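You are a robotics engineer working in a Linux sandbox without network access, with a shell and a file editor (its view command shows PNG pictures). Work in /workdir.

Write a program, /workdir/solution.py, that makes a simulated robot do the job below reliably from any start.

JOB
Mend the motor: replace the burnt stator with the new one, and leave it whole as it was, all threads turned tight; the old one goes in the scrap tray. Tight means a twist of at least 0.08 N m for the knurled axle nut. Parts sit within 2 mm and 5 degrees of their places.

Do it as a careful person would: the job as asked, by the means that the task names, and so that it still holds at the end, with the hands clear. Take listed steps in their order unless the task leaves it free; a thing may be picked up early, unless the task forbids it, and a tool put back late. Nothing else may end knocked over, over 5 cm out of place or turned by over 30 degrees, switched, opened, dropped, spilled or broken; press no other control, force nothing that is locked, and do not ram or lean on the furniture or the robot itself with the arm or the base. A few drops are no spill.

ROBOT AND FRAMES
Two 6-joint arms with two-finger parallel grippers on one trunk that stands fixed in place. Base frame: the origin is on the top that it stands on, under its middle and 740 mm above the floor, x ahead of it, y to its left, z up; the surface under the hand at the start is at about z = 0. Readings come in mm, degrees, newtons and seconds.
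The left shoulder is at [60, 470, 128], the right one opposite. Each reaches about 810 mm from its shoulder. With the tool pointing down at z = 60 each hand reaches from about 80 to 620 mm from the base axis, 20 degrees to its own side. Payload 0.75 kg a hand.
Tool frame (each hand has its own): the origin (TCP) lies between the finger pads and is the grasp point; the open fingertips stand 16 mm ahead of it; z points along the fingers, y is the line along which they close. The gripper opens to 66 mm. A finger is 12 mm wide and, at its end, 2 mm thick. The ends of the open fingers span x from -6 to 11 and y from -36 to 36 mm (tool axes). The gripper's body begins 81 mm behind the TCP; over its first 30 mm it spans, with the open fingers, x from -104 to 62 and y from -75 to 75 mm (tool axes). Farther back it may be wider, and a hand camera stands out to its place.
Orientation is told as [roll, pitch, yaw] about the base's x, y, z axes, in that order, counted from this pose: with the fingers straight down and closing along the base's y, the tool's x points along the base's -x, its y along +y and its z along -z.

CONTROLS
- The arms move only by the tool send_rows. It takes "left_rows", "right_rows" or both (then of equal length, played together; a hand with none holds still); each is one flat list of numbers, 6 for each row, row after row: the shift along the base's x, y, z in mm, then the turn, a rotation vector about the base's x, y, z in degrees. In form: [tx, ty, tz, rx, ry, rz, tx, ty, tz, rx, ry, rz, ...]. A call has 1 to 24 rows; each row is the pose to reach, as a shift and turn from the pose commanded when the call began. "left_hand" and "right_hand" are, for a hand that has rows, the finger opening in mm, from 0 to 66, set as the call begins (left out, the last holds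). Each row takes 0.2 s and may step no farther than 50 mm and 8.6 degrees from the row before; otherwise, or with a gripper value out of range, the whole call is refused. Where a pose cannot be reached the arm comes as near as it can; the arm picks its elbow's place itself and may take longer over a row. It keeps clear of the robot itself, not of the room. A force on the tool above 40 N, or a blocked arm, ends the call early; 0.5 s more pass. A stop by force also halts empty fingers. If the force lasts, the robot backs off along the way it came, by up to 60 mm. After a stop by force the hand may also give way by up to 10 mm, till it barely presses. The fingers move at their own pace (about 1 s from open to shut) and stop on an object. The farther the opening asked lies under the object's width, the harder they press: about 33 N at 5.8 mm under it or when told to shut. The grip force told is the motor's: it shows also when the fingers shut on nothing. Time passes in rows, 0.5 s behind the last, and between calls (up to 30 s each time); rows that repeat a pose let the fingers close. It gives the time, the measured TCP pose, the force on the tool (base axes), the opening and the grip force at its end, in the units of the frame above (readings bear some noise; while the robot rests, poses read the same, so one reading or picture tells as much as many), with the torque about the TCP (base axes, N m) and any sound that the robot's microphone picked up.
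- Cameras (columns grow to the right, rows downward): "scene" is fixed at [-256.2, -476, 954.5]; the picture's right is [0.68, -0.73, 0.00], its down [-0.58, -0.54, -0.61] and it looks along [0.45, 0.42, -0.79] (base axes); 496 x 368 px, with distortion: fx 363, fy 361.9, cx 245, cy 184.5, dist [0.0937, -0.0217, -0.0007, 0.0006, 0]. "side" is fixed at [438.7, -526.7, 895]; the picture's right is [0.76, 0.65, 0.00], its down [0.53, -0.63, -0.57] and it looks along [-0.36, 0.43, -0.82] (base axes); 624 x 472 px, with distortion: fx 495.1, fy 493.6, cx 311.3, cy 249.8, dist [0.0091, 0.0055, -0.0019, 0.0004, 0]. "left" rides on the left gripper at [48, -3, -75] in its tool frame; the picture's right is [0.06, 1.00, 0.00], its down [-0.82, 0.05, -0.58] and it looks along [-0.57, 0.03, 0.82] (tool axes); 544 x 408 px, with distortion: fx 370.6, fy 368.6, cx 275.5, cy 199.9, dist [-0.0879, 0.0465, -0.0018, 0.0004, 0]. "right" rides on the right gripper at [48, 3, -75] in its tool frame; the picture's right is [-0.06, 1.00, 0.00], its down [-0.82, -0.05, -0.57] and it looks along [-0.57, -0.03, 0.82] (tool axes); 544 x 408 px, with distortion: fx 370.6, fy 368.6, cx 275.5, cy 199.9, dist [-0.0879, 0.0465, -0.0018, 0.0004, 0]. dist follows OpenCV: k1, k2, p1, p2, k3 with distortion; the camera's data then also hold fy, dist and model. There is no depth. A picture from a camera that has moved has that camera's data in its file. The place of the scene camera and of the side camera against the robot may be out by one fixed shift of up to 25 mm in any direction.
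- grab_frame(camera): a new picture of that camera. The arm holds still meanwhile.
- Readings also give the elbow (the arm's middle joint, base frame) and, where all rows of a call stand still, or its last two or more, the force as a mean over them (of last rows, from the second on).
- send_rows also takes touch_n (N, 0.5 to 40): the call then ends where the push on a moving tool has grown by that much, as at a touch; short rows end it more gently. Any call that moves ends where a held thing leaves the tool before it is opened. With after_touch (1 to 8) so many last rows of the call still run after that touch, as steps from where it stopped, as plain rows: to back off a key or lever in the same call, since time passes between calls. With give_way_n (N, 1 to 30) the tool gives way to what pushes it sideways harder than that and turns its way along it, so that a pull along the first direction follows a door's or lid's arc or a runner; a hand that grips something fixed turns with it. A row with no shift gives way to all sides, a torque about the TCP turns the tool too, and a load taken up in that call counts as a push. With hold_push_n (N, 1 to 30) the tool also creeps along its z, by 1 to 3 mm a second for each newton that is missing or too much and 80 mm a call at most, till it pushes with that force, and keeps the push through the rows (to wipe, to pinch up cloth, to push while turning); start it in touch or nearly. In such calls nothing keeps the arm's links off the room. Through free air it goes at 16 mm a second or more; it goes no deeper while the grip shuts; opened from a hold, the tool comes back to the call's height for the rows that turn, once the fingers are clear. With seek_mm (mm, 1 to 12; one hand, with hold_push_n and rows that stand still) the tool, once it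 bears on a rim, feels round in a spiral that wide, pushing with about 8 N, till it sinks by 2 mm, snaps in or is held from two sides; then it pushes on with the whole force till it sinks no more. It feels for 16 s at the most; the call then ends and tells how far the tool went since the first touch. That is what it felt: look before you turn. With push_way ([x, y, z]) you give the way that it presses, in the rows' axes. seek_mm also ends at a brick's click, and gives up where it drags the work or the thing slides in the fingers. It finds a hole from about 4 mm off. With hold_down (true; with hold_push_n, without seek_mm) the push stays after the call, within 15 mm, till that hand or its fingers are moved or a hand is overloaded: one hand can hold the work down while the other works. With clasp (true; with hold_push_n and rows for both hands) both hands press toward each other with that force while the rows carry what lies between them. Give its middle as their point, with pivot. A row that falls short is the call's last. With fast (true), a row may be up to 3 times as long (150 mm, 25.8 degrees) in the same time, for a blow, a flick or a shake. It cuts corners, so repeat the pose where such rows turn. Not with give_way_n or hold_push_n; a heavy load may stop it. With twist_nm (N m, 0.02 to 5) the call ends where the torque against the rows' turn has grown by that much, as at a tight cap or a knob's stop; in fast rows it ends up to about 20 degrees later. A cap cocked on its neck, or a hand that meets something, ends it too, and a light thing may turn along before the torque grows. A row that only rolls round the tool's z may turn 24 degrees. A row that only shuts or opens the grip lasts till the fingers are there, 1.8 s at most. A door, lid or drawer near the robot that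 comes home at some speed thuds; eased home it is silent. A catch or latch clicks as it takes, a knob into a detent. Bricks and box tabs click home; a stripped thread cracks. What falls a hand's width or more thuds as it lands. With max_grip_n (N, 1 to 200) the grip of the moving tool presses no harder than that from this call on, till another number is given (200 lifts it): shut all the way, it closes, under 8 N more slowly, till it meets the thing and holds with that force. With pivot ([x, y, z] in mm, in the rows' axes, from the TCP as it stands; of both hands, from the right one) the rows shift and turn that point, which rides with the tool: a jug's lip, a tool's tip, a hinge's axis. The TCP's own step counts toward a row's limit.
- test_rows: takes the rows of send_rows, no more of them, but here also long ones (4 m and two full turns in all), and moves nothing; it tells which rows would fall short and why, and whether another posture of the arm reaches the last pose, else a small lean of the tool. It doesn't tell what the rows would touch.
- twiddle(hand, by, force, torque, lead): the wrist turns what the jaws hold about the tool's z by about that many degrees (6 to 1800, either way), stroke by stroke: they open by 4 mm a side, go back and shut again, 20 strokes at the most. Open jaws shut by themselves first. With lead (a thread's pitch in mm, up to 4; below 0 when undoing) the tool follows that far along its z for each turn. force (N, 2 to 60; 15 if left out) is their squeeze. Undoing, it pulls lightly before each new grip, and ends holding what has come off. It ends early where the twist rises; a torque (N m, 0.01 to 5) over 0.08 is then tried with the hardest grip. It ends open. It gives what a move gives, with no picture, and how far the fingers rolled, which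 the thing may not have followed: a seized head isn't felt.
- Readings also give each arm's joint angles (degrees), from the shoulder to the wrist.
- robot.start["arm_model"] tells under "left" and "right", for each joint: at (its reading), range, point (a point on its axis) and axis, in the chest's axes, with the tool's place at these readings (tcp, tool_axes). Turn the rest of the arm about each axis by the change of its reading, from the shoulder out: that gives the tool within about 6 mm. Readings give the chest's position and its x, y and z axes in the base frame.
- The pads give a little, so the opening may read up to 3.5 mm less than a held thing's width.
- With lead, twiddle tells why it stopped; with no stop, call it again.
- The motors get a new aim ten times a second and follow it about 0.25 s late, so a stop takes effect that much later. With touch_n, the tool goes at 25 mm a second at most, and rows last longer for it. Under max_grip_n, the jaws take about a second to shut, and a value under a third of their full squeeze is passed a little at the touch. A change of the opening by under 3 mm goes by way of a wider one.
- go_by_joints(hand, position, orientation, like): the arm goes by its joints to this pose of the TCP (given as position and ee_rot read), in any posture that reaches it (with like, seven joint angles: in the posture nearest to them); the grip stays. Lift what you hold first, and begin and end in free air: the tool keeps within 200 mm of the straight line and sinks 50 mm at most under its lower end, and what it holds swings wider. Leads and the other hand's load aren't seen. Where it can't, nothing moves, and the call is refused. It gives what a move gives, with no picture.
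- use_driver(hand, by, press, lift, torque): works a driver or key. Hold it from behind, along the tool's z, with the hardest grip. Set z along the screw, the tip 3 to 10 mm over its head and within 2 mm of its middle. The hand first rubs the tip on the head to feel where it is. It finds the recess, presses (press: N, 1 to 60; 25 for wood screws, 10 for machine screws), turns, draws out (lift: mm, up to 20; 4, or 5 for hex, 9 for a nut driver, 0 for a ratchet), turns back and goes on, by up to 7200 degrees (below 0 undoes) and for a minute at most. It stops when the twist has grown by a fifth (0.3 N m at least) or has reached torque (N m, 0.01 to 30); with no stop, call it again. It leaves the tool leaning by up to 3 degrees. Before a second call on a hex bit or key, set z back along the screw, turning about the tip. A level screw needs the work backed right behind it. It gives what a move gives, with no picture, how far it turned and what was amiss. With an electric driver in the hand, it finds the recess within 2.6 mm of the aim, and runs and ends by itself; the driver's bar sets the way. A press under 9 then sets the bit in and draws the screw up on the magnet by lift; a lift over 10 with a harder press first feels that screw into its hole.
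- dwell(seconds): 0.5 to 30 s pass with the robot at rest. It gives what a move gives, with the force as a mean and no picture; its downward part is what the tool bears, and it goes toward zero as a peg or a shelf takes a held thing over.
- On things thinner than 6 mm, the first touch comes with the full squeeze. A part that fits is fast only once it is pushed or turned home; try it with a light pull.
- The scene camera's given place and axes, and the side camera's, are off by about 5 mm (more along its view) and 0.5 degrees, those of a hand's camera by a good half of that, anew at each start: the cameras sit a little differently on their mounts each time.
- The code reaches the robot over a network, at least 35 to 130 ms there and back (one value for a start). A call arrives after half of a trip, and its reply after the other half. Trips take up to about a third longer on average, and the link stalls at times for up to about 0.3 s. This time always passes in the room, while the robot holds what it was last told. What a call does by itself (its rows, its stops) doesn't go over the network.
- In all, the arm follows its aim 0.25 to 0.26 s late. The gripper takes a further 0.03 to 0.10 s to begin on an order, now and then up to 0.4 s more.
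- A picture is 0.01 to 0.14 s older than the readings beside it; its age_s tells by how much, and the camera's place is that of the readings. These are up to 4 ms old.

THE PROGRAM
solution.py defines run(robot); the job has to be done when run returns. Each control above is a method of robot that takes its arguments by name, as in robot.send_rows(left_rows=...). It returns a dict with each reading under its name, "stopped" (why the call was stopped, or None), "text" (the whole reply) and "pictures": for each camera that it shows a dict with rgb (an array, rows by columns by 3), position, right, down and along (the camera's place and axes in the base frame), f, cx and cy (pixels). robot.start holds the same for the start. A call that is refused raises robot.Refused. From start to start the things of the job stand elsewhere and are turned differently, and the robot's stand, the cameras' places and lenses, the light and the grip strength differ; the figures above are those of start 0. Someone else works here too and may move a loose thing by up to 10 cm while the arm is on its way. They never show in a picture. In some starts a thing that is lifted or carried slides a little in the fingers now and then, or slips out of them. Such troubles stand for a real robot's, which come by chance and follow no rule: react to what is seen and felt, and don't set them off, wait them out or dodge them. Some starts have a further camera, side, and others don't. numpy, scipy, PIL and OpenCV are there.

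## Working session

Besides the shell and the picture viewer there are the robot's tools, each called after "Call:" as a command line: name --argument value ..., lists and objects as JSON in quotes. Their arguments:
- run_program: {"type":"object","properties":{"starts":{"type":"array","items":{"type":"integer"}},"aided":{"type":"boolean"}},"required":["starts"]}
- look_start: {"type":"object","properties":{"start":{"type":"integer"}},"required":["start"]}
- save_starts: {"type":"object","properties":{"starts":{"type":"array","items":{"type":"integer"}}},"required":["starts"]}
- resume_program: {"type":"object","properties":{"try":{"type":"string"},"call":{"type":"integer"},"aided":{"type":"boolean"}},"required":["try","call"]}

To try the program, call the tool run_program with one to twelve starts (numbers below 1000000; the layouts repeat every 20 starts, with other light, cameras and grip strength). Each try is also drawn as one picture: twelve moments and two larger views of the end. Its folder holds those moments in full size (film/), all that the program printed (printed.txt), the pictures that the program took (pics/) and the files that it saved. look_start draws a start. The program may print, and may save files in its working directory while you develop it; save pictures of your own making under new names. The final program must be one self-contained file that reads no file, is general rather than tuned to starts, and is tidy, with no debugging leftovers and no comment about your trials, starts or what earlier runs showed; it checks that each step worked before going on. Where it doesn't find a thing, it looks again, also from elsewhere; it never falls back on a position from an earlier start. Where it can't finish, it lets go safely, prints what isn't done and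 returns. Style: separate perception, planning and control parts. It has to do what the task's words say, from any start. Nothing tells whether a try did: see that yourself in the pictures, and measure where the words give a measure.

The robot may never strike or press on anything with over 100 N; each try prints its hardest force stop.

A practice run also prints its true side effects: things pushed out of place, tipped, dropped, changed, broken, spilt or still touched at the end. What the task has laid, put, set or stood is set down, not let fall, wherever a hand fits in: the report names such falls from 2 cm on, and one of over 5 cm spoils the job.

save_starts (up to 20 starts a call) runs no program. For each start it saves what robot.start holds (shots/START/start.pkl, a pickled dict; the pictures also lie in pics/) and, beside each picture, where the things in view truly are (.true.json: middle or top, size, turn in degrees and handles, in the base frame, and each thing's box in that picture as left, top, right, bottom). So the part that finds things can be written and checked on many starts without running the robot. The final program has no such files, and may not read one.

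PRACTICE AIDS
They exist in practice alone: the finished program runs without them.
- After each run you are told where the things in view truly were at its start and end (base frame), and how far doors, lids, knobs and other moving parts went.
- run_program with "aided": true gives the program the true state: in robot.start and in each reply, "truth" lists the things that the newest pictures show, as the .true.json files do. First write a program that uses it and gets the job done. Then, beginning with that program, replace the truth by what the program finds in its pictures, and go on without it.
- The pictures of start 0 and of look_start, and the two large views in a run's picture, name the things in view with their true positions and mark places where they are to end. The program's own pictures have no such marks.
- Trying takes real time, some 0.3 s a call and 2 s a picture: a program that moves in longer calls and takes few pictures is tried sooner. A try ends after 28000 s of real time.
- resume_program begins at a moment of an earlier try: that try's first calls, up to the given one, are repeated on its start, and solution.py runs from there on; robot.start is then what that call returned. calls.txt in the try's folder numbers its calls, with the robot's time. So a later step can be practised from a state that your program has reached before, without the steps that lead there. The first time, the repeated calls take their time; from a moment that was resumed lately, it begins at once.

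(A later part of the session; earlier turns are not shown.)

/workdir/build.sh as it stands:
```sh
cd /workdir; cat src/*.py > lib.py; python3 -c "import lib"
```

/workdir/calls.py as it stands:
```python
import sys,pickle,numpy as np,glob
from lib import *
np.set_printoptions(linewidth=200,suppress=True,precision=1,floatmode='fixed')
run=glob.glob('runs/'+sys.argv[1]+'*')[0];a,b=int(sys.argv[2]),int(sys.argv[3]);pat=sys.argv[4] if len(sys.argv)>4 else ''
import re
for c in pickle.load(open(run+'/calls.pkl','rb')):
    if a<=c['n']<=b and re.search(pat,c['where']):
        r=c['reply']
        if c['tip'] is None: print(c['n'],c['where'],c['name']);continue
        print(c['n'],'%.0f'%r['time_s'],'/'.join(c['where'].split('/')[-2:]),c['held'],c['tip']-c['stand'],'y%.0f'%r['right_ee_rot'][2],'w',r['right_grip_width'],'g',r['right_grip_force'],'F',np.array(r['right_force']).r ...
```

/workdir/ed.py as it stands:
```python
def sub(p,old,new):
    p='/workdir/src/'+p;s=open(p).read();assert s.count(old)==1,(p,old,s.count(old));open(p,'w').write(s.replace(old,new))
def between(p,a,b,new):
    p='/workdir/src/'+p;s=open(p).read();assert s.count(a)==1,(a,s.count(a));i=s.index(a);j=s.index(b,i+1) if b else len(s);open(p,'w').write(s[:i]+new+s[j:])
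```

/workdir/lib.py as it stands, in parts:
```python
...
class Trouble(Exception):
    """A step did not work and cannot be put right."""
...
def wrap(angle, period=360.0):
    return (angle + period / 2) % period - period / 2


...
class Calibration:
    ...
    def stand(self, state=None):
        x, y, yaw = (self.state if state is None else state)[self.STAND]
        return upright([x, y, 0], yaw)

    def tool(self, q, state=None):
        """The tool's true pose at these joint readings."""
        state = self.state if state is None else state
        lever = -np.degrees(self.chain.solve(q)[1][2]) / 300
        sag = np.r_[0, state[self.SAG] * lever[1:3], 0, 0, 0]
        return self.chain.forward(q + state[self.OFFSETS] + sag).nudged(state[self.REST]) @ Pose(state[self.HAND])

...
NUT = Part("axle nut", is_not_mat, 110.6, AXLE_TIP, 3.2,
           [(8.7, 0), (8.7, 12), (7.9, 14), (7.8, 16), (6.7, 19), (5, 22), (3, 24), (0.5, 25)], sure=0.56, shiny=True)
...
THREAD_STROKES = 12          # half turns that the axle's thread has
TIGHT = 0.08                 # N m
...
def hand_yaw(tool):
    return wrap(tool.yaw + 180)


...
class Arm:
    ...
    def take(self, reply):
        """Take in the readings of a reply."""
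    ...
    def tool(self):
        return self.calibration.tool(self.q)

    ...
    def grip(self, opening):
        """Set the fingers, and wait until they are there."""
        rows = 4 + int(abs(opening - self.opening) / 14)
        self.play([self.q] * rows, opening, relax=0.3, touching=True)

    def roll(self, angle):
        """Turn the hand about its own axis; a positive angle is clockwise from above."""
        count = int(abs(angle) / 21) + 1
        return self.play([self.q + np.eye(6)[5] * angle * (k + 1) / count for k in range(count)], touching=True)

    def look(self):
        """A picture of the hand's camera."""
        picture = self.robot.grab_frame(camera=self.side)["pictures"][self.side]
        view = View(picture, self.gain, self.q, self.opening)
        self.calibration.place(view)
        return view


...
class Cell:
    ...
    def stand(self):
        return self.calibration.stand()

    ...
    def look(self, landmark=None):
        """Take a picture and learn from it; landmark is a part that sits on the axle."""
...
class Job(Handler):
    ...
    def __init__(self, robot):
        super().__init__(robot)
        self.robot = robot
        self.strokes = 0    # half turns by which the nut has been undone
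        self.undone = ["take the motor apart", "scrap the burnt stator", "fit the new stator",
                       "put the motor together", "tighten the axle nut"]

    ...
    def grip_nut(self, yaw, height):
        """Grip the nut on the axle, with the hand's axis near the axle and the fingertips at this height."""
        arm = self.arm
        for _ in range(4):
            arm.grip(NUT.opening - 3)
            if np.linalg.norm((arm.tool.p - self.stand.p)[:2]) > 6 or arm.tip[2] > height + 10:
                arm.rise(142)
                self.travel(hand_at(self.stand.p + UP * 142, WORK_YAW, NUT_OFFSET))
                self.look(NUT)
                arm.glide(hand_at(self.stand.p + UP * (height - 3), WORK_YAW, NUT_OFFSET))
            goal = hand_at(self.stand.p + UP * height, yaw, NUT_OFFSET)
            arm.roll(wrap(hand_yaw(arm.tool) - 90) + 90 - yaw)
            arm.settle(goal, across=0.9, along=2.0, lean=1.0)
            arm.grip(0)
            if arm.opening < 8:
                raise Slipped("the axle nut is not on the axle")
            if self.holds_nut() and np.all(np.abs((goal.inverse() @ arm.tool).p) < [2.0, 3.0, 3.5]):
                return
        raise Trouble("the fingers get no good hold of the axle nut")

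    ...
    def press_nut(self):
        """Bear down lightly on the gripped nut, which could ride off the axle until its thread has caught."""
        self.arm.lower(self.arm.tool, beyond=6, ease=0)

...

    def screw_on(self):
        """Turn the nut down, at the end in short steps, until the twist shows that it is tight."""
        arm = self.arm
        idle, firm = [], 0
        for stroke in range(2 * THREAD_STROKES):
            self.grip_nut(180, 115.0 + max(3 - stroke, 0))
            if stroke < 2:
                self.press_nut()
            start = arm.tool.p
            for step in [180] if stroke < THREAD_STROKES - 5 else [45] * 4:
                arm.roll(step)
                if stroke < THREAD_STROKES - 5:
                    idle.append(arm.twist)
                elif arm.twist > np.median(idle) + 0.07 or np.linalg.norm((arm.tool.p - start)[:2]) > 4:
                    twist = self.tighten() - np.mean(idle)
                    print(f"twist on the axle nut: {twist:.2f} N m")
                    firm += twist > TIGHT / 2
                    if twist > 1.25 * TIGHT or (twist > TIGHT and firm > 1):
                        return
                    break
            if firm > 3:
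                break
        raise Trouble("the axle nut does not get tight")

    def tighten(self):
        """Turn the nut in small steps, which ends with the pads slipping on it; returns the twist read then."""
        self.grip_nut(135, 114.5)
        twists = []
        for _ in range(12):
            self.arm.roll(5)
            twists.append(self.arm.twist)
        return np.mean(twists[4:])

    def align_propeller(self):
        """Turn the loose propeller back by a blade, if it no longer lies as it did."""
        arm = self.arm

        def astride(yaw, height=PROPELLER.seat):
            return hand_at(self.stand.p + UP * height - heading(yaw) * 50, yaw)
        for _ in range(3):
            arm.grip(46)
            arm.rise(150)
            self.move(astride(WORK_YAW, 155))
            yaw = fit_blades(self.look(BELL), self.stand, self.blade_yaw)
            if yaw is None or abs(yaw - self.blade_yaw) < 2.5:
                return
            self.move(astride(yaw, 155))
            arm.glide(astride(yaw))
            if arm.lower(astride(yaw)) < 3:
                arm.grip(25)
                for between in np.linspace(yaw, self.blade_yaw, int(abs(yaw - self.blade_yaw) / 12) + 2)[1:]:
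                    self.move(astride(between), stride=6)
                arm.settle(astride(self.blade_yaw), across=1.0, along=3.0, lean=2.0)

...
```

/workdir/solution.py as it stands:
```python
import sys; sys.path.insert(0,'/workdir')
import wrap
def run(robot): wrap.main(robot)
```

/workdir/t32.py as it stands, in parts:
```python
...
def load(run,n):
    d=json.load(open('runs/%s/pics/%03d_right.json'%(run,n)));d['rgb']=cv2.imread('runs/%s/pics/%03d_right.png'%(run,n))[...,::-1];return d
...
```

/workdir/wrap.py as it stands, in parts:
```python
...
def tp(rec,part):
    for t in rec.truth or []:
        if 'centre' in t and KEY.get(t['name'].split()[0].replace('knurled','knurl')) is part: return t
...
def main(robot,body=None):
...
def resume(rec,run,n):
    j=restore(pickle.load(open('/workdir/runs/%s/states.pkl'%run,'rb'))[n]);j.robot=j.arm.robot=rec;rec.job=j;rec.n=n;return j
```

```bash
cd /workdir && python3 calls.py 046_start129 545 654; cat runs/046_start129/steps.txt | tail -15
```

```text
545 674 grip_nut/grip  [  1.6  -0.1 114.3] y178 w 16.5 g 23.4 F [1 1 0] T 0.02 
546 675 screw_on/roll  [  0.9  -1.0 114.2] y133 w 16.5 g 23.2 F [ -2 -10  -5] T 0.04 
547 676 screw_on/roll  [  0.2  -1.2 114.1] y89 w 16.5 g 22.6 F [ 0 -9 -3] T 0.01 
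548 678 screw_on/roll  [ -0.9  -1.1 114.1] y44 w 16.5 g 23.2 F [ -2 -12  -5] T 0.09 
549 679 screw_on/roll  [ -1.3  -0.0 114.1] y-1 w 16.5 g 23.1 F [ 0 -9 -3] T 0.07 
550 681 grip_nut/grip  [ -1.7  -0.2 114.5] y-1 w 28.7 g 0.1 F [-2 -4 -3] T 0.0 
551 684 grip_nut/roll  [  2.8   0.8 116.8] y178 w 28.7 g 0.1 F [1 5 2] T -0.04 
552 684 settle/creep  [  1.2  -0.1 114.8] y178 w 28.7 g 0.0 F [ 0  1 -1] T 0.05 
553 686 grip_nut/grip  [  1.0   0.3 114.8] y178 w 16.5 g 23.8 F [ -2 -16  -7] T 0.01 
554 687 screw_on/roll  [  0.8  -0.6 114.9] y133 w 16.5 g 22.6 F [ 0 -6 -4] T 0.02 
555 689 screw_on/roll  [  0.3  -1.2 114.8] y88 w 16.5 g 23.2 F [1 1 0] T 0.03 
556 690 screw_on/roll  [ -0.5  -0.7 114.8] y44 w 16.5 g 23.1 F [2 0 0] T 0.07 
557 691 screw_on/roll  [ -0.9  -0.2 114.6] y-1 w 16.5 g 23.2 F [ -1 -11  -3] T 0.07 
558 693 grip_nut/grip  [ -1.3   0.1 115.1] y-1 w 28.5 g 0.1 F [-1 -6 -4] T -0.04 
559 696 grip_nut/roll  [  3.6   0.7 117.6] y177 w 28.5 g 0.1 F [ 0 -2  0] T 0.0 
560 696 settle/creep  [  1.4   0.5 112.3] y178 w 28.5 g 0.1 F [ 3 20  4] T -0.03 
561 697 settle/creep  [  1.1  -1.5 113.2] y178 w 28.5 g 0.1 F [ 0 -1 -5] T 0.03 
562 698 settle/creep  [  1.1  -0.1 113.9] y178 w 28.5 g 0.1 F [ 2 11 -2] T 0.02 
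563 700 grip_nut/grip  [  1.1   0.2 114.2] y178 w 16.8 g 23.4 F [ -2 -13  -6] T 0.03 
564 701 screw_on/roll  [  0.9  -0.8 114.2] y133 w 16.8 g 23.1 F [ 0 -2 -2] T 0.02 
565 702 screw_on/roll  [ -0.0  -1.2 114.3] y88 w 16.8 g 23.6 F [ -2 -15  -9] T 0.07 
566 704 screw_on/roll  [ -0.8  -1.1 114.1] y44 w 16.8 g 22.9 F [ 0 -5 -2] T 0.06 
567 705 screw_on/roll  [ -1.4  -0.2 114.1] y-1 w 16.8 g 22.8 F [ 0 -7 -1] T 0.05 
568 706 grip_nut/grip  [ -1.9  -0.3 116.1] y-1 w 28.6 g 0.0 F [-1 -5 -3] T 0.0 
569 709 grip_nut/roll  [  2.9  -0.3 115.8] y177 w 28.6 g 0.0 F [-3 -9 -5] T 0.03 
570 710 settle/creep  [  1.3  -0.1 112.9] y178 w 28.6 g 0.1 F [ 4 20  2] T -0.04 
571 711 settle/creep  [  1.2  -0.0 113.5] y178 w 28.6 g 0.1 F [ 0  0 -6] T 0.04 
572 712 grip_nut/grip  [  1.3   0.1 113.8] y178 w 16.4 g 23.2 F [2 9 1] T -0.04 
573 714 screw_on/roll  [  0.7  -0.8 113.8] y134 w 16.4 g 22.8 F [ 0 -2 -4] T 0.02 
574 715 screw_on/roll  [  0.1  -1.9 114.7] y89 w 16.4 g 23.1 F [ -1 -12  -7] T 0.06 
575 716 screw_on/roll  [ -2.2  -2.4 116.6] y45 w 16.6 g 22.8 F [ -3 -17 -10] T 0.1 
576 718 screw_on/roll  [-14.5  -0.4 118.4] y1 w 3.7 g 3.2 F [-5 -2  0] T 0.04 
577 719 grip_nut/grip  [-13.3  -0.8 123.2] y0 w 28.0 g 0.1 F [ -1 -13  -5] T 0.02 
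578 721 rise/move  [-14.0   1.0 146.2] y0 w 28.0 g 0.1 F [ -3 -19  -7] T 0.0 
579 722 move/move  [-13.9   2.5 168.0] y-0 w 28.0 g 0.1 F [ -3 -20  -6] T 0.04 
580 725 move/move  [ -0.1  -0.4 163.6] y87 w 28.0 g 0.1 F [ 4 23  6] T -0.06 
581 726 move/move  [  0.0  -0.7 141.3] y88 w 28.0 g 0.1 F [ 4 22  4] T -0.02 
582 screw_on/tighten/grip_nut/look/look grab_frame
583 727 glide/move  [  0.1  -1.0 125.1] y88 w 28.0 g 0.2 F [ 4 21  3] T -0.02 
584 728 glide/move  [ -0.2  -1.3 117.0] y88 w 28.0 g 0.2 F [ 4 21  2] T -0.02 
585 729 grip_nut/roll  [  1.7  -0.8 116.9] y132 w 28.0 g 0.0 F [ 0  2 -4] T 0.03 
586 730 settle/creep  [  0.7  -0.9 115.7] y133 w 28.0 g 0.1 F [ 3 14  2] T 0.0 
587 732 grip_nut/grip  [  1.0  -0.8 115.7] y133 w 16.5 g 23.5 F [ 0 -7 -2] T -0.02 
588 732 tighten/roll  [  0.9  -1.0 115.9] y128 w 16.3 g 22.8 F [ 0  0 -1] T 0.12 
589 733 tighten/roll  [  0.8  -0.9 116.0] y124 w 16.5 g 23.0 F [ 2  6 -1] T 0.14 
590 734 tighten/roll  [  0.8  -1.1 116.4] y119 w 16.3 g 22.9 F [ -2 -15  -8] T 0.1 
591 735 tighten/roll  [  0.8  -1.2 116.4] y115 w 16.7 g 23.1 F [ 2 12  3] T 0.1 
592 736 tighten/roll  [  0.8  -1.3 116.5] y111 w 16.8 g 22.4 F [-1 -4  0] T 0.21 
593 736 tighten/roll  [  0.7  -1.4 116.5] y106 w 16.8 g 23.0 F [ 0 -3  1] T 0.17 
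594 737 tighten/roll  [  0.7  -1.7 116.6] y102 w 16.8 g 23.4 F [ 0 -5 -1] T 0.16 
595 738 tighten/roll  [  0.5  -1.7 116.8] y98 w 16.6 g 23.0 F [ -1 -10  -1] T 0.08 
596 739 tighten/roll  [  0.3  -2.0 116.5] y93 w 16.6 g 23.2 F [1 0 1] T 0.13 
597 740 tighten/roll  [  0.1  -2.0 116.5] y88 w 16.5 g 23.2 F [1 2 0] T 0.1 
598 740 tighten/roll  [  0.0  -2.0 116.6] y84 w 16.4 g 23.0 F [ -2 -10  -1] T 0.14 
599 741 tighten/roll  [ -0.1  -2.0 116.7] y79 w 16.4 g 23.2 F [ 0 -2  0] T 0.12 
600 743 grip_nut/grip  [  0.2  -2.0 116.9] y79 w 28.3 g 0.0 F [ 0 -3 -2] T 0.0 
601 744 grip_nut/roll  [  2.0   1.2 120.0] y178 w 28.3 g 0.0 F [-2 -9 -4] T 0.02 
602 745 settle/creep  [  1.5  -0.1 115.5] y178 w 28.3 g 0.0 F [ 2 11  4] T -0.02 
603 747 grip_nut/grip  [  1.2  -0.3 115.1] y178 w 16.5 g 22.7 F [ -1 -12  -4] T -0.02 
604 748 screw_on/roll  [  0.8  -0.8 116.2] y134 w 16.8 g 23.5 F [2 6 0] T 0.06 
605 750 screw_on/roll  [  0.1  -2.0 116.6] y89 w 16.8 g 22.8 F [2 5 0] T 0.07 
606 751 screw_on/roll  [ -4.3  -4.7 117.0] y45 w 16.6 g 23.2 F [ -4 -22  -4] T 0.17 
607 752 grip_nut/grip  [ -4.2  -5.5 118.1] y45 w 28.2 g 0.0 F [ -1 -10  -5] T 0.0 
608 754 grip_nut/roll  [ -1.0  -3.9 118.3] y132 w 28.2 g 0.1 F [2 8 1] T -0.02 
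609 755 settle/creep  [  0.7  -1.6 115.5] y133 w 28.2 g 0.1 F [1 9 3] T -0.03 
610 757 grip_nut/grip  [  1.1  -1.1 115.6] y133 w 16.5 g 22.6 F [ -3 -17  -8] T -0.01 
611 758 tighten/roll  [  1.1  -1.3 115.7] y128 w 16.5 g 22.7 F [ 1 -5  0] T 0.11 
612 758 tighten/roll  [  0.8  -1.3 115.7] y124 w 16.3 g 22.8 F [ 3 12  2] T 0.11 
613 759 tighten/roll  [  0.8  -1.3 115.8] y119 w 16.5 g 22.5 F [ 1 -1  1] T 0.1 
614 760 tighten/roll  [  0.8  -1.4 115.9] y114 w 16.8 g 22.9 F [-1 -9  0] T 0.17 
615 761 tighten/roll  [  0.7  -1.5 116.1] y110 w 16.9 g 22.8 F [ -1 -10  -3] T 0.15 
616 762 tighten/roll  [  0.5  -1.7 116.2] y105 w 16.9 g 22.6 F [ -2 -10  -2] T 0.15 
617 762 tighten/roll  [  0.7  -1.8 116.4] y101 w 16.9 g 23.2 F [-1 -7  0] T 0.17 
618 763 tighten/roll  [  0.5  -1.8 116.4] y96 w 16.9 g 22.9 F [ 0 -2  0] T 0.14 
619 764 tighten/roll  [  0.4  -1.9 116.5] y92 w 16.8 g 23.3 F [-1 -1  0] T 0.11 
620 765 tighten/roll  [  0.2  -1.9 116.5] y87 w 16.7 g 23.4 F [0 0 1] T 0.08 
621 766 tighten/roll  [  0.1  -1.9 116.6] y83 w 16.7 g 22.8 F [1 0 0] T 0.17 
622 766 tighten/roll  [ -0.0  -1.9 116.6] y79 w 16.3 g 23.0 F [ 0 -2  0] T 0.13 
623 768 grip_nut/grip  [ -0.2  -1.2 119.4] y78 w 28.2 g 0.1 F [-4 -9 -4] T 0.0 
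624 770 grip_nut/roll  [  1.4   1.3 119.9] y178 w 28.2 g 0.1 F [-3 -9 -4] T 0.03 
625 770 settle/creep  [  1.1   1.0 117.6] y178 w 28.2 g 0.0 F [-1  0  0] T 0.02 
626 771 settle/creep  [  0.8   0.7 112.9] y178 w 28.2 g 0.1 F [ 3 20  2] T 0.02 
627 772 settle/creep  [  1.0  -1.7 114.0] y178 w 28.2 g 0.0 F [-1  0 -6] T 0.05 
628 773 settle/creep  [  1.3  -0.8 114.7] y178 w 28.2 g 0.1 F [ 0  1 -1] T 0.01 
629 774 grip_nut/grip  [  1.5  -0.0 115.8] y178 w 16.6 g 22.5 F [-2 -7 -1] T 0.03 
630 776 screw_on/roll  [  0.8  -1.0 116.0] y133 w 16.7 g 23.0 F [0 2 0] T 0.14 
631 777 screw_on/roll  [  0.2  -2.5 116.2] y89 w 16.8 g 23.0 F [-2 -8 -2] T 0.11 
632 778 screw_on/roll  [ -4.1  -4.8 117.2] y45 w 16.4 g 22.8 F [ -2 -13  -1] T 0.2 
633 780 grip_nut/grip  [ -4.0  -4.4 121.6] y44 w 28.1 g 0.0 F [ -2 -12  -4] T -0.04 
634 782 grip_nut/roll  [ -0.7  -4.1 122.5] y132 w 28.1 g 0.0 F [ 2 12  4] T -0.02 
635 783 settle/creep  [  0.7  -0.9 119.3] y133 w 28.1 g 0.0 F [0 6 3] T 0.03 
636 783 settle/creep  [  1.2  -0.9 117.0] y133 w 28.1 g 0.1 F [2 8 3] T -0.03 
637 784 settle/creep  [  1.2  -0.7 115.6] y133 w 28.1 g 0.1 F [ 2 10  4] T -0.08 
638 786 grip_nut/grip  [  0.5  -0.5 115.2] y133 w 16.5 g 22.9 F [1 4 0] T -0.08 
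639 787 tighten/roll  [  0.6  -0.7 115.4] y128 w 16.5 g 23.4 F [ 0 -4  1] T 0.14 
640 788 tighten/roll  [  0.7  -0.9 115.4] y124 w 16.5 g 22.7 F [2 9 2] T 0.07 
641 788 tighten/roll  [  0.5  -0.9 115.4] y119 w 16.7 g 22.9 F [-1 -6 -1] T 0.13 
642 789 tighten/roll  [  0.6  -1.3 115.4] y114 w 16.4 g 23.1 F [-2 -8 -3] T 0.1 
643 790 tighten/roll  [  0.5  -1.5 115.5] y110 w 16.5 g 22.6 F [-1 -9 -3] T 0.18 
644 791 tighten/roll  [  0.5  -1.7 115.6] y105 w 16.5 g 22.9 F [ 0 -8 -2] T 0.2 
645 792 tighten/roll  [  0.4  -1.9 115.9] y101 w 17.0 g 22.6 F [ -2 -13  -6] T 0.16 
646 792 tighten/roll  [  0.5  -1.7 115.9] y96 w 17.0 g 22.8 F [ -3 -14  -4] T 0.13 
647 793 tighten/roll  [  0.3  -1.7 115.9] y91 w 16.8 g 23.0 F [1 4 0] T 0.08 
648 794 tighten/roll  [  0.2  -1.8 116.0] y87 w 16.7 g 23.2 F [ 0 -1  0] T 0.11 
649 795 tighten/roll  [  0.2  -1.9 116.0] y82 w 16.4 g 23.4 F [2 4 0] T 0.15 
650 795 tighten/roll  [ -0.0  -1.8 116.1] y78 w 16.8 g 22.7 F [-1 -3 -1] T 0.12 
651 797 withdraw/grip  [  0.1  -1.8 119.4] y78 w 32.1 g 0.0 F [ -2 -12  -5] T 0.02 
652 799 rise/move  [  0.5   0.0 167.7] y77 w 32.1 g 0.2 F [ -3 -20  -7] T 0.01 
653 801 move/move  [ -0.6 -77.6 229.2] y87 w 32.1 g 0.0 F [ 2 15  4] T -0.04 
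654 look grab_frame
pick_up propeller n369 t464 hold [ 2.7 -0.  20.5] lean 0.1 err [ 3.7  2.5 -0. ] tilt [0.5 0. ] w 14.9
   lower rest -1.5 off [-0.2 -0.6] F [-0.7  2.8  3.8]
put_on  n396 t488 hold [ 3.   0.  20.4] lean 0.3 err [ 0.3  0.7 -1.7] tilt [0.7 1. ] w 14.9
   lower rest 0.8 off [0.5 0.8] F [-1.5 -1.4  4.1]
pick_up thrust bearing n416 t510 hold [ 2.1 -0.  18. ] lean 1.0 err [3.1 0.5 0.4] tilt [0. 0.] w 17.1
   lower rest -0.2 off [-0.1  0. ] F [0.1 4.  3.5]
put_on  n437 t530 hold [ 2.4 -0.  17.7] lean 1.5 err [-0.3  0.4 -1.3] tilt [0.7 0. ] w 17.1
   lower rest 0.4 off [0.5 1. ] F [ 1.  -0.3  5.5]
pick_up axle nut n458 t551 hold [ 0.5 -0.  18.5] lean 0.5 err [3.6 2.5 0.5] tilt [0.7 0. ] w 16.7
   lower rest -1.1 off [ 0.4 -0.2] F [1.2 6.5 4. ]
put_on  n469 t563 hold [ 1.  -0.  17.5] lean 1.5 err [ 0.1 -0.  -0.8] tilt [0.6 1. ] w 16.7
   lower rest -0.1 off [-0.   0.1] F [ 2.3 14.  12.3]
   lower rest -0.1 off [-0.   0.1] F [0.5 3.1 5. ]
   lower rest -0.2 off [-0.   0.2] F [0.  2.8 5.2]
screw_on  n650 t795
```

```bash
cd /workdir && cat > tw_exp.py <<'EOF'
import sys; sys.path.insert(0,'/workdir')
import wrap as W,numpy as np,json
from lib import *
def body(rec):
    j=W.resume(rec,'046_start129',650);arm=j.arm;arm.fell_short=False
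    def say(tag):
        arm.look();t=W.tp(rec,NUT);print(tag,'n',rec.n,'tip',(arm.tip-j.stand.p).round(1),'w',arm.opening,'T',arm.twist,t['centre'],t['yaw'],t['tilt'])
    say('start')
    # friction of the roll in free air
    arm.grip(28)
    free=[]
    arm.roll(-60)
    for _ in range(12):
        arm.roll(5);free.append(arm.twist)
    print('free',free,np.mean(free))
    for h in (114.5,112.5,117.5):
        j.grip_nut(135,h)
        tw=[]
        for _ in range(12):
            arm.roll(5);tw.append(arm.twist)
        print(h,np.round(tw,2).tolist(),np.mean(tw[4:]).round(3));say('h')
    j.grip_nut(135,114.5)
    for tq in (0.1,0.2):
        r=rec.twiddle(hand='right',by=90,force=60,torque=tq,lead=0.8);arm.take(r)
        print(r['text'].split('1.0]]')[-1]);say('twiddle')
def run(robot): W.main(robot,body)
EOF
cp tw_exp.py solution.py
```

```text
(no output)
```

Call:
resume_program --try "046_start129" --call 650 --aided true

```text
start 129: the program ran to its end; ended at 880 s after 76 calls; force stops 0; side effects: none; picture: runs/047_start129/film.png
truly, at the start (base frame, mm): new stator middle [219.0, -99.0, 10.0], turned 89.0 degrees; purple motor bell middle [158.0, 30.0, 80.0], turned -90.0 degrees; long white propeller middle [158.0, 30.0, 98.0], turned -90.0 degrees; red thrust bearing middle [158.0, 30.0, 107.0], turned -90.0 degrees; knurled axle nut middle [158.0, 30.0, 124.0], turned -90.0 degrees; scrap tray top [132.0, -189.0, 4.0], turned -177.0 degrees; leaflet middle [377.0, -69.0, 133.0], turned -81.0 degrees; duct tape middle [533.0, 460.0, 24.0], turned -60.0 degrees; scrap tray middle [132.0, -189.0, 12.0], turned -177.0 degrees; ruler middle [563.0, -380.0, 2.0], turned -84.0 degrees
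truly, at the end (base frame, mm): new stator middle [158.0, 30.0, 76.0], turned -1.0 degrees; purple motor bell middle [158.0, 30.0, 80.0], turned -89.0 degrees; long white propeller middle [158.0, 30.0, 98.0], turned -90.0 degrees; red thrust bearing middle [158.0, 30.0, 107.0], turned -89.0 degrees; knurled axle nut middle [158.0, 30.0, 124.0], turned 146.0 degrees; burnt stator middle [131.0, -189.0, 14.0], turned -90.0 degrees; scrap tray top [132.0, -189.0, 4.0], turned -177.0 degrees; leaflet middle [377.0, -69.0, 133.0], turned -81.0 degrees; scrap tray middle [132.0, -189.0, 12.0], turned -177.0 degrees; duct tape middle [533.0, 460.0, 24.0], turned -60.0 degrees
start n 651 tip [ -0.   -1.8 116.1] w 16.8 T 0.12 [158.0, 30.0, 124.0] 146.0 0
free [0.02, 0.0, -0.04, 0.0, -0.02, -0.01, -0.03, 0.01, -0.01, 0.01, 0.02, 0.04] -0.0008333333333333323
114.5 [0.15, 0.12, 0.15, 0.11, 0.18, 0.17, 0.16, 0.08, 0.09, 0.09, 0.14, 0.14] 0.131
h n 682 tip [ -0.3  -2.5 116.2] w 16.7 T 0.14 [158.0, 30.0, 124.0] 146.0 0
112.5 [0.13, 0.1, 0.11, 0.12, 0.17, 0.14, 0.15, 0.14, 0.11, 0.12, 0.12, 0.13] 0.135
h n 699 tip [ -0.2  -1.9 110.9] w 16.8 T 0.13 [158.0, 30.0, 124.0] 146.0 0
117.5 [0.12, 0.11, 0.14, 0.11, 0.17, 0.23, 0.16, 0.13, 0.1, 0.09, 0.08, 0.14] 0.138
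h n 717 tip [  0.1  -1.  119.7] w 16.4 T 0.14 [158.0, 30.0, 124.0] 146.0 0
  ! 722 872   fingers rolled: 20.0 | strokes: 2 | stopped: the twist at the wrist rose to the torque asked for

fingers rolled: 20.0
strokes: 2
stopped: the twist at the wrist rose to the torque asked for
twiddle n 723 tip [  0.9  -1.1 114.9] w 26.6 T -0.02 [158.0, 30.0, 124.0] 146.0 0
  ! 724 880   fingers rolled: 90.0 | strokes: 2

fingers rolled: 90.0
strokes: 2
twiddle n 725 tip [ -1.3  -0.3 114.1] w 26.6 T 0.0 [158.0, 30.0, 124.0] 146.0 0
nut {'centre': [158.0, 30.0, 124.0], 'yaw': 146.0, 'tilt': 0}
END n726 t880 pics 7 cpu 1
```

```bash
cd /workdir && cat > t54.py <<'EOF'
import pickle,glob,numpy as np,os
from lib import *
for run in sorted(glob.glob('runs/0[2-4]*')):
    f=run+'/calls.pkl'
    if not os.path.exists(f): continue
    try: L=pickle.load(open(f,'rb'))
    except Exception as e: continue
    T=lambda c:c['reply']['right_torque'][2]
    cw=[T(c) for c in L if c['where'].endswith('unscrew/grip_nut/roll')][1:]
    ccw=[T(c) for c in L if c['where'].endswith('screw_on/grip_nut/roll')]
    idle=[T(c) for c in L if c['where'].endswith('screw_on/roll')]
    ti=[T(c) for c in L if c['where'].endswith('tighten/roll')]
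    g=[c['reply']['right_grip_force'] for c in L if c['where'].endswith('tighten/roll')]
    if len(cw)<5 or len(ti)<12: continue
    print(run[5:],'cw %.3f±%.3f (%d) ccw %.3f idle %.3f'%(np.mean(cw),np.std(cw),len(cw),np.mean(ccw),np.mean(idle[:7])),'grip %.0f'%np.mean(g),'tight',[round(float(np.mean(ti[k+4:k+12])),3) for k in range(0,len(ti),12)])
EOF
python3 t54.py
```

```text
026_start60 cw 0.000±0.026 (12) ccw -0.013 idle 0.021 grip 33 tight [0.218]
026_start61 cw -0.008±0.016 (12) ccw -0.017 idle 0.027 grip 33 tight [0.02, 0.058, 0.033, 0.196]
026_start62 cw -0.006±0.012 (12) ccw -0.003 idle 0.024 grip 21 tight [0.111, 0.128]
026_start63 cw 0.011±0.020 (12) ccw -0.015 idle 0.009 grip 28 tight [0.055, 0.04, 0.213]
026_start64 cw -0.001±0.021 (12) ccw -0.004 idle 0.039 grip 29 tight [0.209]
026_start65 cw 0.001±0.027 (12) ccw -0.003 idle 0.013 grip 29 tight [0.033, 0.179]
026_start66 cw -0.002±0.017 (12) ccw 0.003 idle 0.007 grip 33 tight [0.054, 0.169]
026_start67 cw 0.018±0.016 (12) ccw -0.008 idle 0.017 grip 33 tight [0.2]
026_start68 cw 0.017±0.027 (12) ccw -0.017 idle 0.017 grip 33 tight [0.182]
026_start69 cw 0.009±0.018 (12) ccw -0.008 idle 0.054 grip 24 tight [0.172]
026_start70 cw 0.012±0.016 (12) ccw -0.001 idle 0.013 grip 33 tight [0.209]
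026_start76 cw 0.006±0.017 (12) ccw 0.003 idle 0.001 grip 25 tight [0.139]
028_start74 cw -0.006±0.013 (12) ccw -0.014 idle 0.004 grip 33 tight [0.044, 0.17]
028_start81 cw -0.001±0.026 (12) ccw 0.005 idle 0.037 grip 24 tight [0.035, 0.054, 0.134, 0.165]
028_start82 cw -0.009±0.018 (12) ccw -0.007 idle 0.023 grip 33 tight [0.031, 0.043, 0.185]
029_start85 cw 0.016±0.016 (12) ccw -0.009 idle 0.027 grip 33 tight [0.196]
029_start86 cw 0.007±0.021 (12) ccw 0.006 idle 0.024 grip 24 tight [0.151]
029_start87 cw 0.007±0.029 (12) ccw -0.006 idle 0.027 grip 33 tight [0.191]
029_start88 cw 0.003±0.019 (12) ccw -0.007 idle 0.029 grip 33 tight [0.05, 0.051, 0.057, 0.199]
029_start89 cw -0.003±0.020 (12) ccw -0.020 idle 0.030 grip 24 tight [0.193]
029_start90 cw -0.005±0.018 (12) ccw -0.009 idle 0.036 grip 33 tight [0.036, 0.181]
029_start91 cw -0.004±0.027 (12) ccw 0.001 idle 0.010 grip 30 tight [0.174]
029_start93 cw -0.005±0.024 (12) ccw 0.003 idle 0.030 grip 25 tight [0.042, 0.134]
029_start94 cw -0.000±0.023 (12) ccw 0.007 idle 0.031 grip 24 tight [0.045, 0.045, 0.052, 0.176]
029_start98 cw 0.029±0.021 (12) ccw -0.009 idle 0.056 grip 25 tight [0.16]
034_start0 cw 0.004±0.034 (12) ccw -0.007 idle 0.036 grip 33 tight [0.193]
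035_start10 cw 0.006±0.017 (12) ccw -0.001 idle 0.023 grip 31 tight [0.211]
035_start5 cw 0.007±0.017 (12) ccw -0.007 idle 0.013 grip 33 tight [0.186]
043_start114 cw 0.007±0.014 (12) ccw -0.013 idle 0.011 grip 33 tight [0.033, 0.175]
046_start129 cw 0.016±0.028 (13) ccw -0.001 idle 0.060 grip 23 tight [0.139, 0.138, 0.141]
```

```bash
cd /workdir && cat ed.py && python3 - <<'EOF'
from ed import *
f='src/g_job.py'
sub(f,'''        self.strokes = 0    # half turns by which the nut has been undone
''','''        self.strokes = 0            # half turns by which the nut has been undone
        self.empty_twists = [0.0]   # what the wrist reads when it turns clockwise with open fingers
''')
sub(f,'''            arm.roll(wrap(hand_yaw(arm.tool) - 90) + 90 - yaw)
''','''            turn = wrap(hand_yaw(arm.tool) - 90) + 90 - yaw
            arm.roll(turn)
            if turn > 45:
                self.empty_twists.append(arm.twist)
''')
s=open(f).read()
a=s.index('    def screw_on(self):');b=s.index('    def align_propeller(self):')
s=s[:a]+'''    def screw_on(self):
        """Turn the nut down, at the end in short steps, and tighten it when it resists."""
        arm = self.arm
        running = []
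        for stroke in range(2 * THREAD_STROKES):
            self.grip_nut(180, 115.0 + max(3 - stroke, 0))
            if stroke < 2:
                self.press_nut()
            if stroke < THREAD_STROKES - 5:
                arm.roll(180)
                running.append(arm.twist)
                continue
            start = arm.tool.p
            for _ in range(4):
                arm.roll(45)
                if arm.twist > np.median(running) + 0.07 or np.linalg.norm((arm.tool.p - start)[:2]) > 4:
                    if self.tighten(np.mean(running)):
                        return
                    break
        raise Trouble("the axle nut does not get tight")

    def tighten(self, running):
        """Turn the nut in small steps, till the pads slip on it. False if the twist shows that it still runs."""
        arm, empty = self.arm, np.mean(self.empty_twists)
        for _ in range(3):
            self.grip_nut(135, 114.5)
            twists = []
            for _ in range(12):
                arm.roll(5)
                twists.append(arm.twist)
            twist = np.mean(twists[4:])
            if twist < max(empty + TIGHT, running + TIGHT / 2):
                return False
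            if twist > running + 1.25 * TIGHT:
                break
        print(f"the axle nut is tight, at {twist - empty:.2f} N m")
        return True

'''+s[b:]
open(f,'w').write(s)
EOF
sh build.sh && diff lib.py bak/lib_10.py | head -100; grep -n "THREAD_STROKES\s*=\|^TIGHT" lib.py; awk 'length>120' lib.py | wc -l
```

```text
def sub(p,old,new):
    p='/workdir/src/'+p;s=open(p).read();assert s.count(old)==1,(p,old,s.count(old));open(p,'w').write(s.replace(old,new))
def between(p,a,b,new):
    p='/workdir/src/'+p;s=open(p).read();assert s.count(a)==1,(a,s.count(a));i=s.index(a);j=s.index(b,i+1) if b else len(s);open(p,'w').write(s[:i]+new+s[j:])
899:THREAD_STROKES = 12          # half turns that the axle's thread has
900:TIGHT = 0.08                 # N m
0Traceback (most recent call last):
  File "<stdin>", line 3, in <module>
  File "/workdir/ed.py", line 2, in sub
    p='/workdir/src/'+p;s=open(p).read();assert s.count(old)==1,(p,old,s.count(old));open(p,'w').write(s.replace(old,new))
                          ~~~~^^^
FileNotFoundError: [Errno 2] No such file or directory: '/workdir/src/src/g_job.py'
```

```bash
cd /workdir && python3 - <<'EOF'
from ed import *
f='g_job.py'
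sub(f,'''        self.strokes = 0    # half turns by which the nut has been undone
''','''        self.strokes = 0             # half turns by which the nut has been undone
        self.empty_twists = [0.0]    # what the wrist reads when it turns clockwise with open fingers
''')
sub(f,'''            arm.roll(wrap(hand_yaw(arm.tool) - 90) + 90 - yaw)
''','''            turn = wrap(hand_yaw(arm.tool) - 90) + 90 - yaw
            arm.roll(turn)
            if turn > 45:
                self.empty_twists.append(arm.twist)
''')
between(f,'    def screw_on(self):','    def align_propeller(self):','''    def screw_on(self):
        """Turn the nut down, at the end in short steps, and tighten it when it resists."""
        arm = self.arm
        running = []
        for stroke in range(2 * THREAD_STROKES):
            self.grip_nut(180, 115.0 + max(3 - stroke, 0))
            if stroke < 2:
                self.press_nut()
            if stroke < THREAD_STROKES - 5:
                arm.roll(180)
                running.append(arm.twist)
                continue
            start = arm.tool.p
            for _ in range(4):
                arm.roll(45)
                if arm.twist > np.median(running) + 0.07 or np.linalg.norm((arm.tool.p - start)[:2]) > 4:
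                    if self.tighten(np.mean(running)):
                        return
                    break
        raise Trouble("the axle nut does not get tight")

    def tighten(self, running):
        """Turn the nut in small steps, till the pads slip on it. False if the twist shows that it still runs."""
        arm, empty = self.arm, np.mean(self.empty_twists)
        for _ in range(3):
            self.grip_nut(135, 114.5)
            twists = []
            for _ in range(12):
                arm.roll(5)
                twists.append(arm.twist)
            twist = np.mean(twists[4:])
            if twist < max(empty + TIGHT, running + TIGHT / 2):
                return False
            if twist > running + 1.25 * TIGHT:
                break
        print(f"the axle nut is tight, at {twist - empty:.2f} N m")
        return True

''')
EOF
sh build.sh && diff lib.py bak/lib_10.py | head -100; awk 'length>120' lib.py | wc -l; cp lib.py bak/lib_11.py; cp lib.py solution.py
```

```text
1764,1765c1764
<         self.strokes = 0             # half turns by which the nut has been undone
<         self.empty_twists = [0.0]    # what the wrist reads when it turns clockwise with open fingers
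---
>         self.strokes = 0    # half turns by which the nut has been undone
1785,1788c1784
<             turn = wrap(hand_yaw(arm.tool) - 90) + 90 - yaw
<             arm.roll(turn)
<             if turn > 45:
<                 self.empty_twists.append(arm.twist)
---
>             arm.roll(wrap(hand_yaw(arm.tool) - 90) + 90 - yaw)
1829c1825
<         """Turn the nut down, at the end in short steps, and tighten it when it resists."""
---
>         """Turn the nut down, at the end in short steps, until the twist shows that it is tight."""
1831c1827
<         running = []
---
>         idle, firm = [], 0
1836,1839d1831
<             if stroke < THREAD_STROKES - 5:
<                 arm.roll(180)
<                 running.append(arm.twist)
<                 continue
1841,1844c1833,1841
<             for _ in range(4):
<                 arm.roll(45)
<                 if arm.twist > np.median(running) + 0.07 or np.linalg.norm((arm.tool.p - start)[:2]) > 4:
<                     if self.tighten(np.mean(running)):
---
>             for step in [180] if stroke < THREAD_STROKES - 5 else [45] * 4:
>                 arm.roll(step)
>                 if stroke < THREAD_STROKES - 5:
>                     idle.append(arm.twist)
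>                 elif arm.twist > np.median(idle) + 0.07 or np.linalg.norm((arm.tool.p - start)[:2]) > 4:
>                     twist = self.tighten() - np.mean(idle)
>                     print(f"twist on the axle nut: {twist:.2f} N m")
>                     firm += twist > TIGHT / 2
>                     if twist > 1.25 * TIGHT or (twist > TIGHT and firm > 1):
1846a1844,1845
>             if firm > 3:
>                 break
1849,1864c1848,1855
<     def tighten(self, running):
<         """Turn the nut in small steps, till the pads slip on it. False if the twist shows that it still runs."""
<         arm, empty = self.arm, np.mean(self.empty_twists)
<         for _ in range(3):
<             self.grip_nut(135, 114.5)
<             twists = []
<             for _ in range(12):
<                 arm.roll(5)
<                 twists.append(arm.twist)
<             twist = np.mean(twists[4:])
<             if twist < max(empty + TIGHT, running + TIGHT / 2):
<                 return False
<             if twist > running + 1.25 * TIGHT:
<                 break
<         print(f"the axle nut is tight, at {twist - empty:.2f} N m")
<         return True
---
>     def tighten(self):
>         """Turn the nut in small steps, which ends with the pads slipping on it; returns the twist read then."""
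>         self.grip_nut(135, 114.5)
>         twists = []
>         for _ in range(12):
>             self.arm.roll(5)
>             twists.append(self.arm.twist)
>         return np.mean(twists[4:])
0
```

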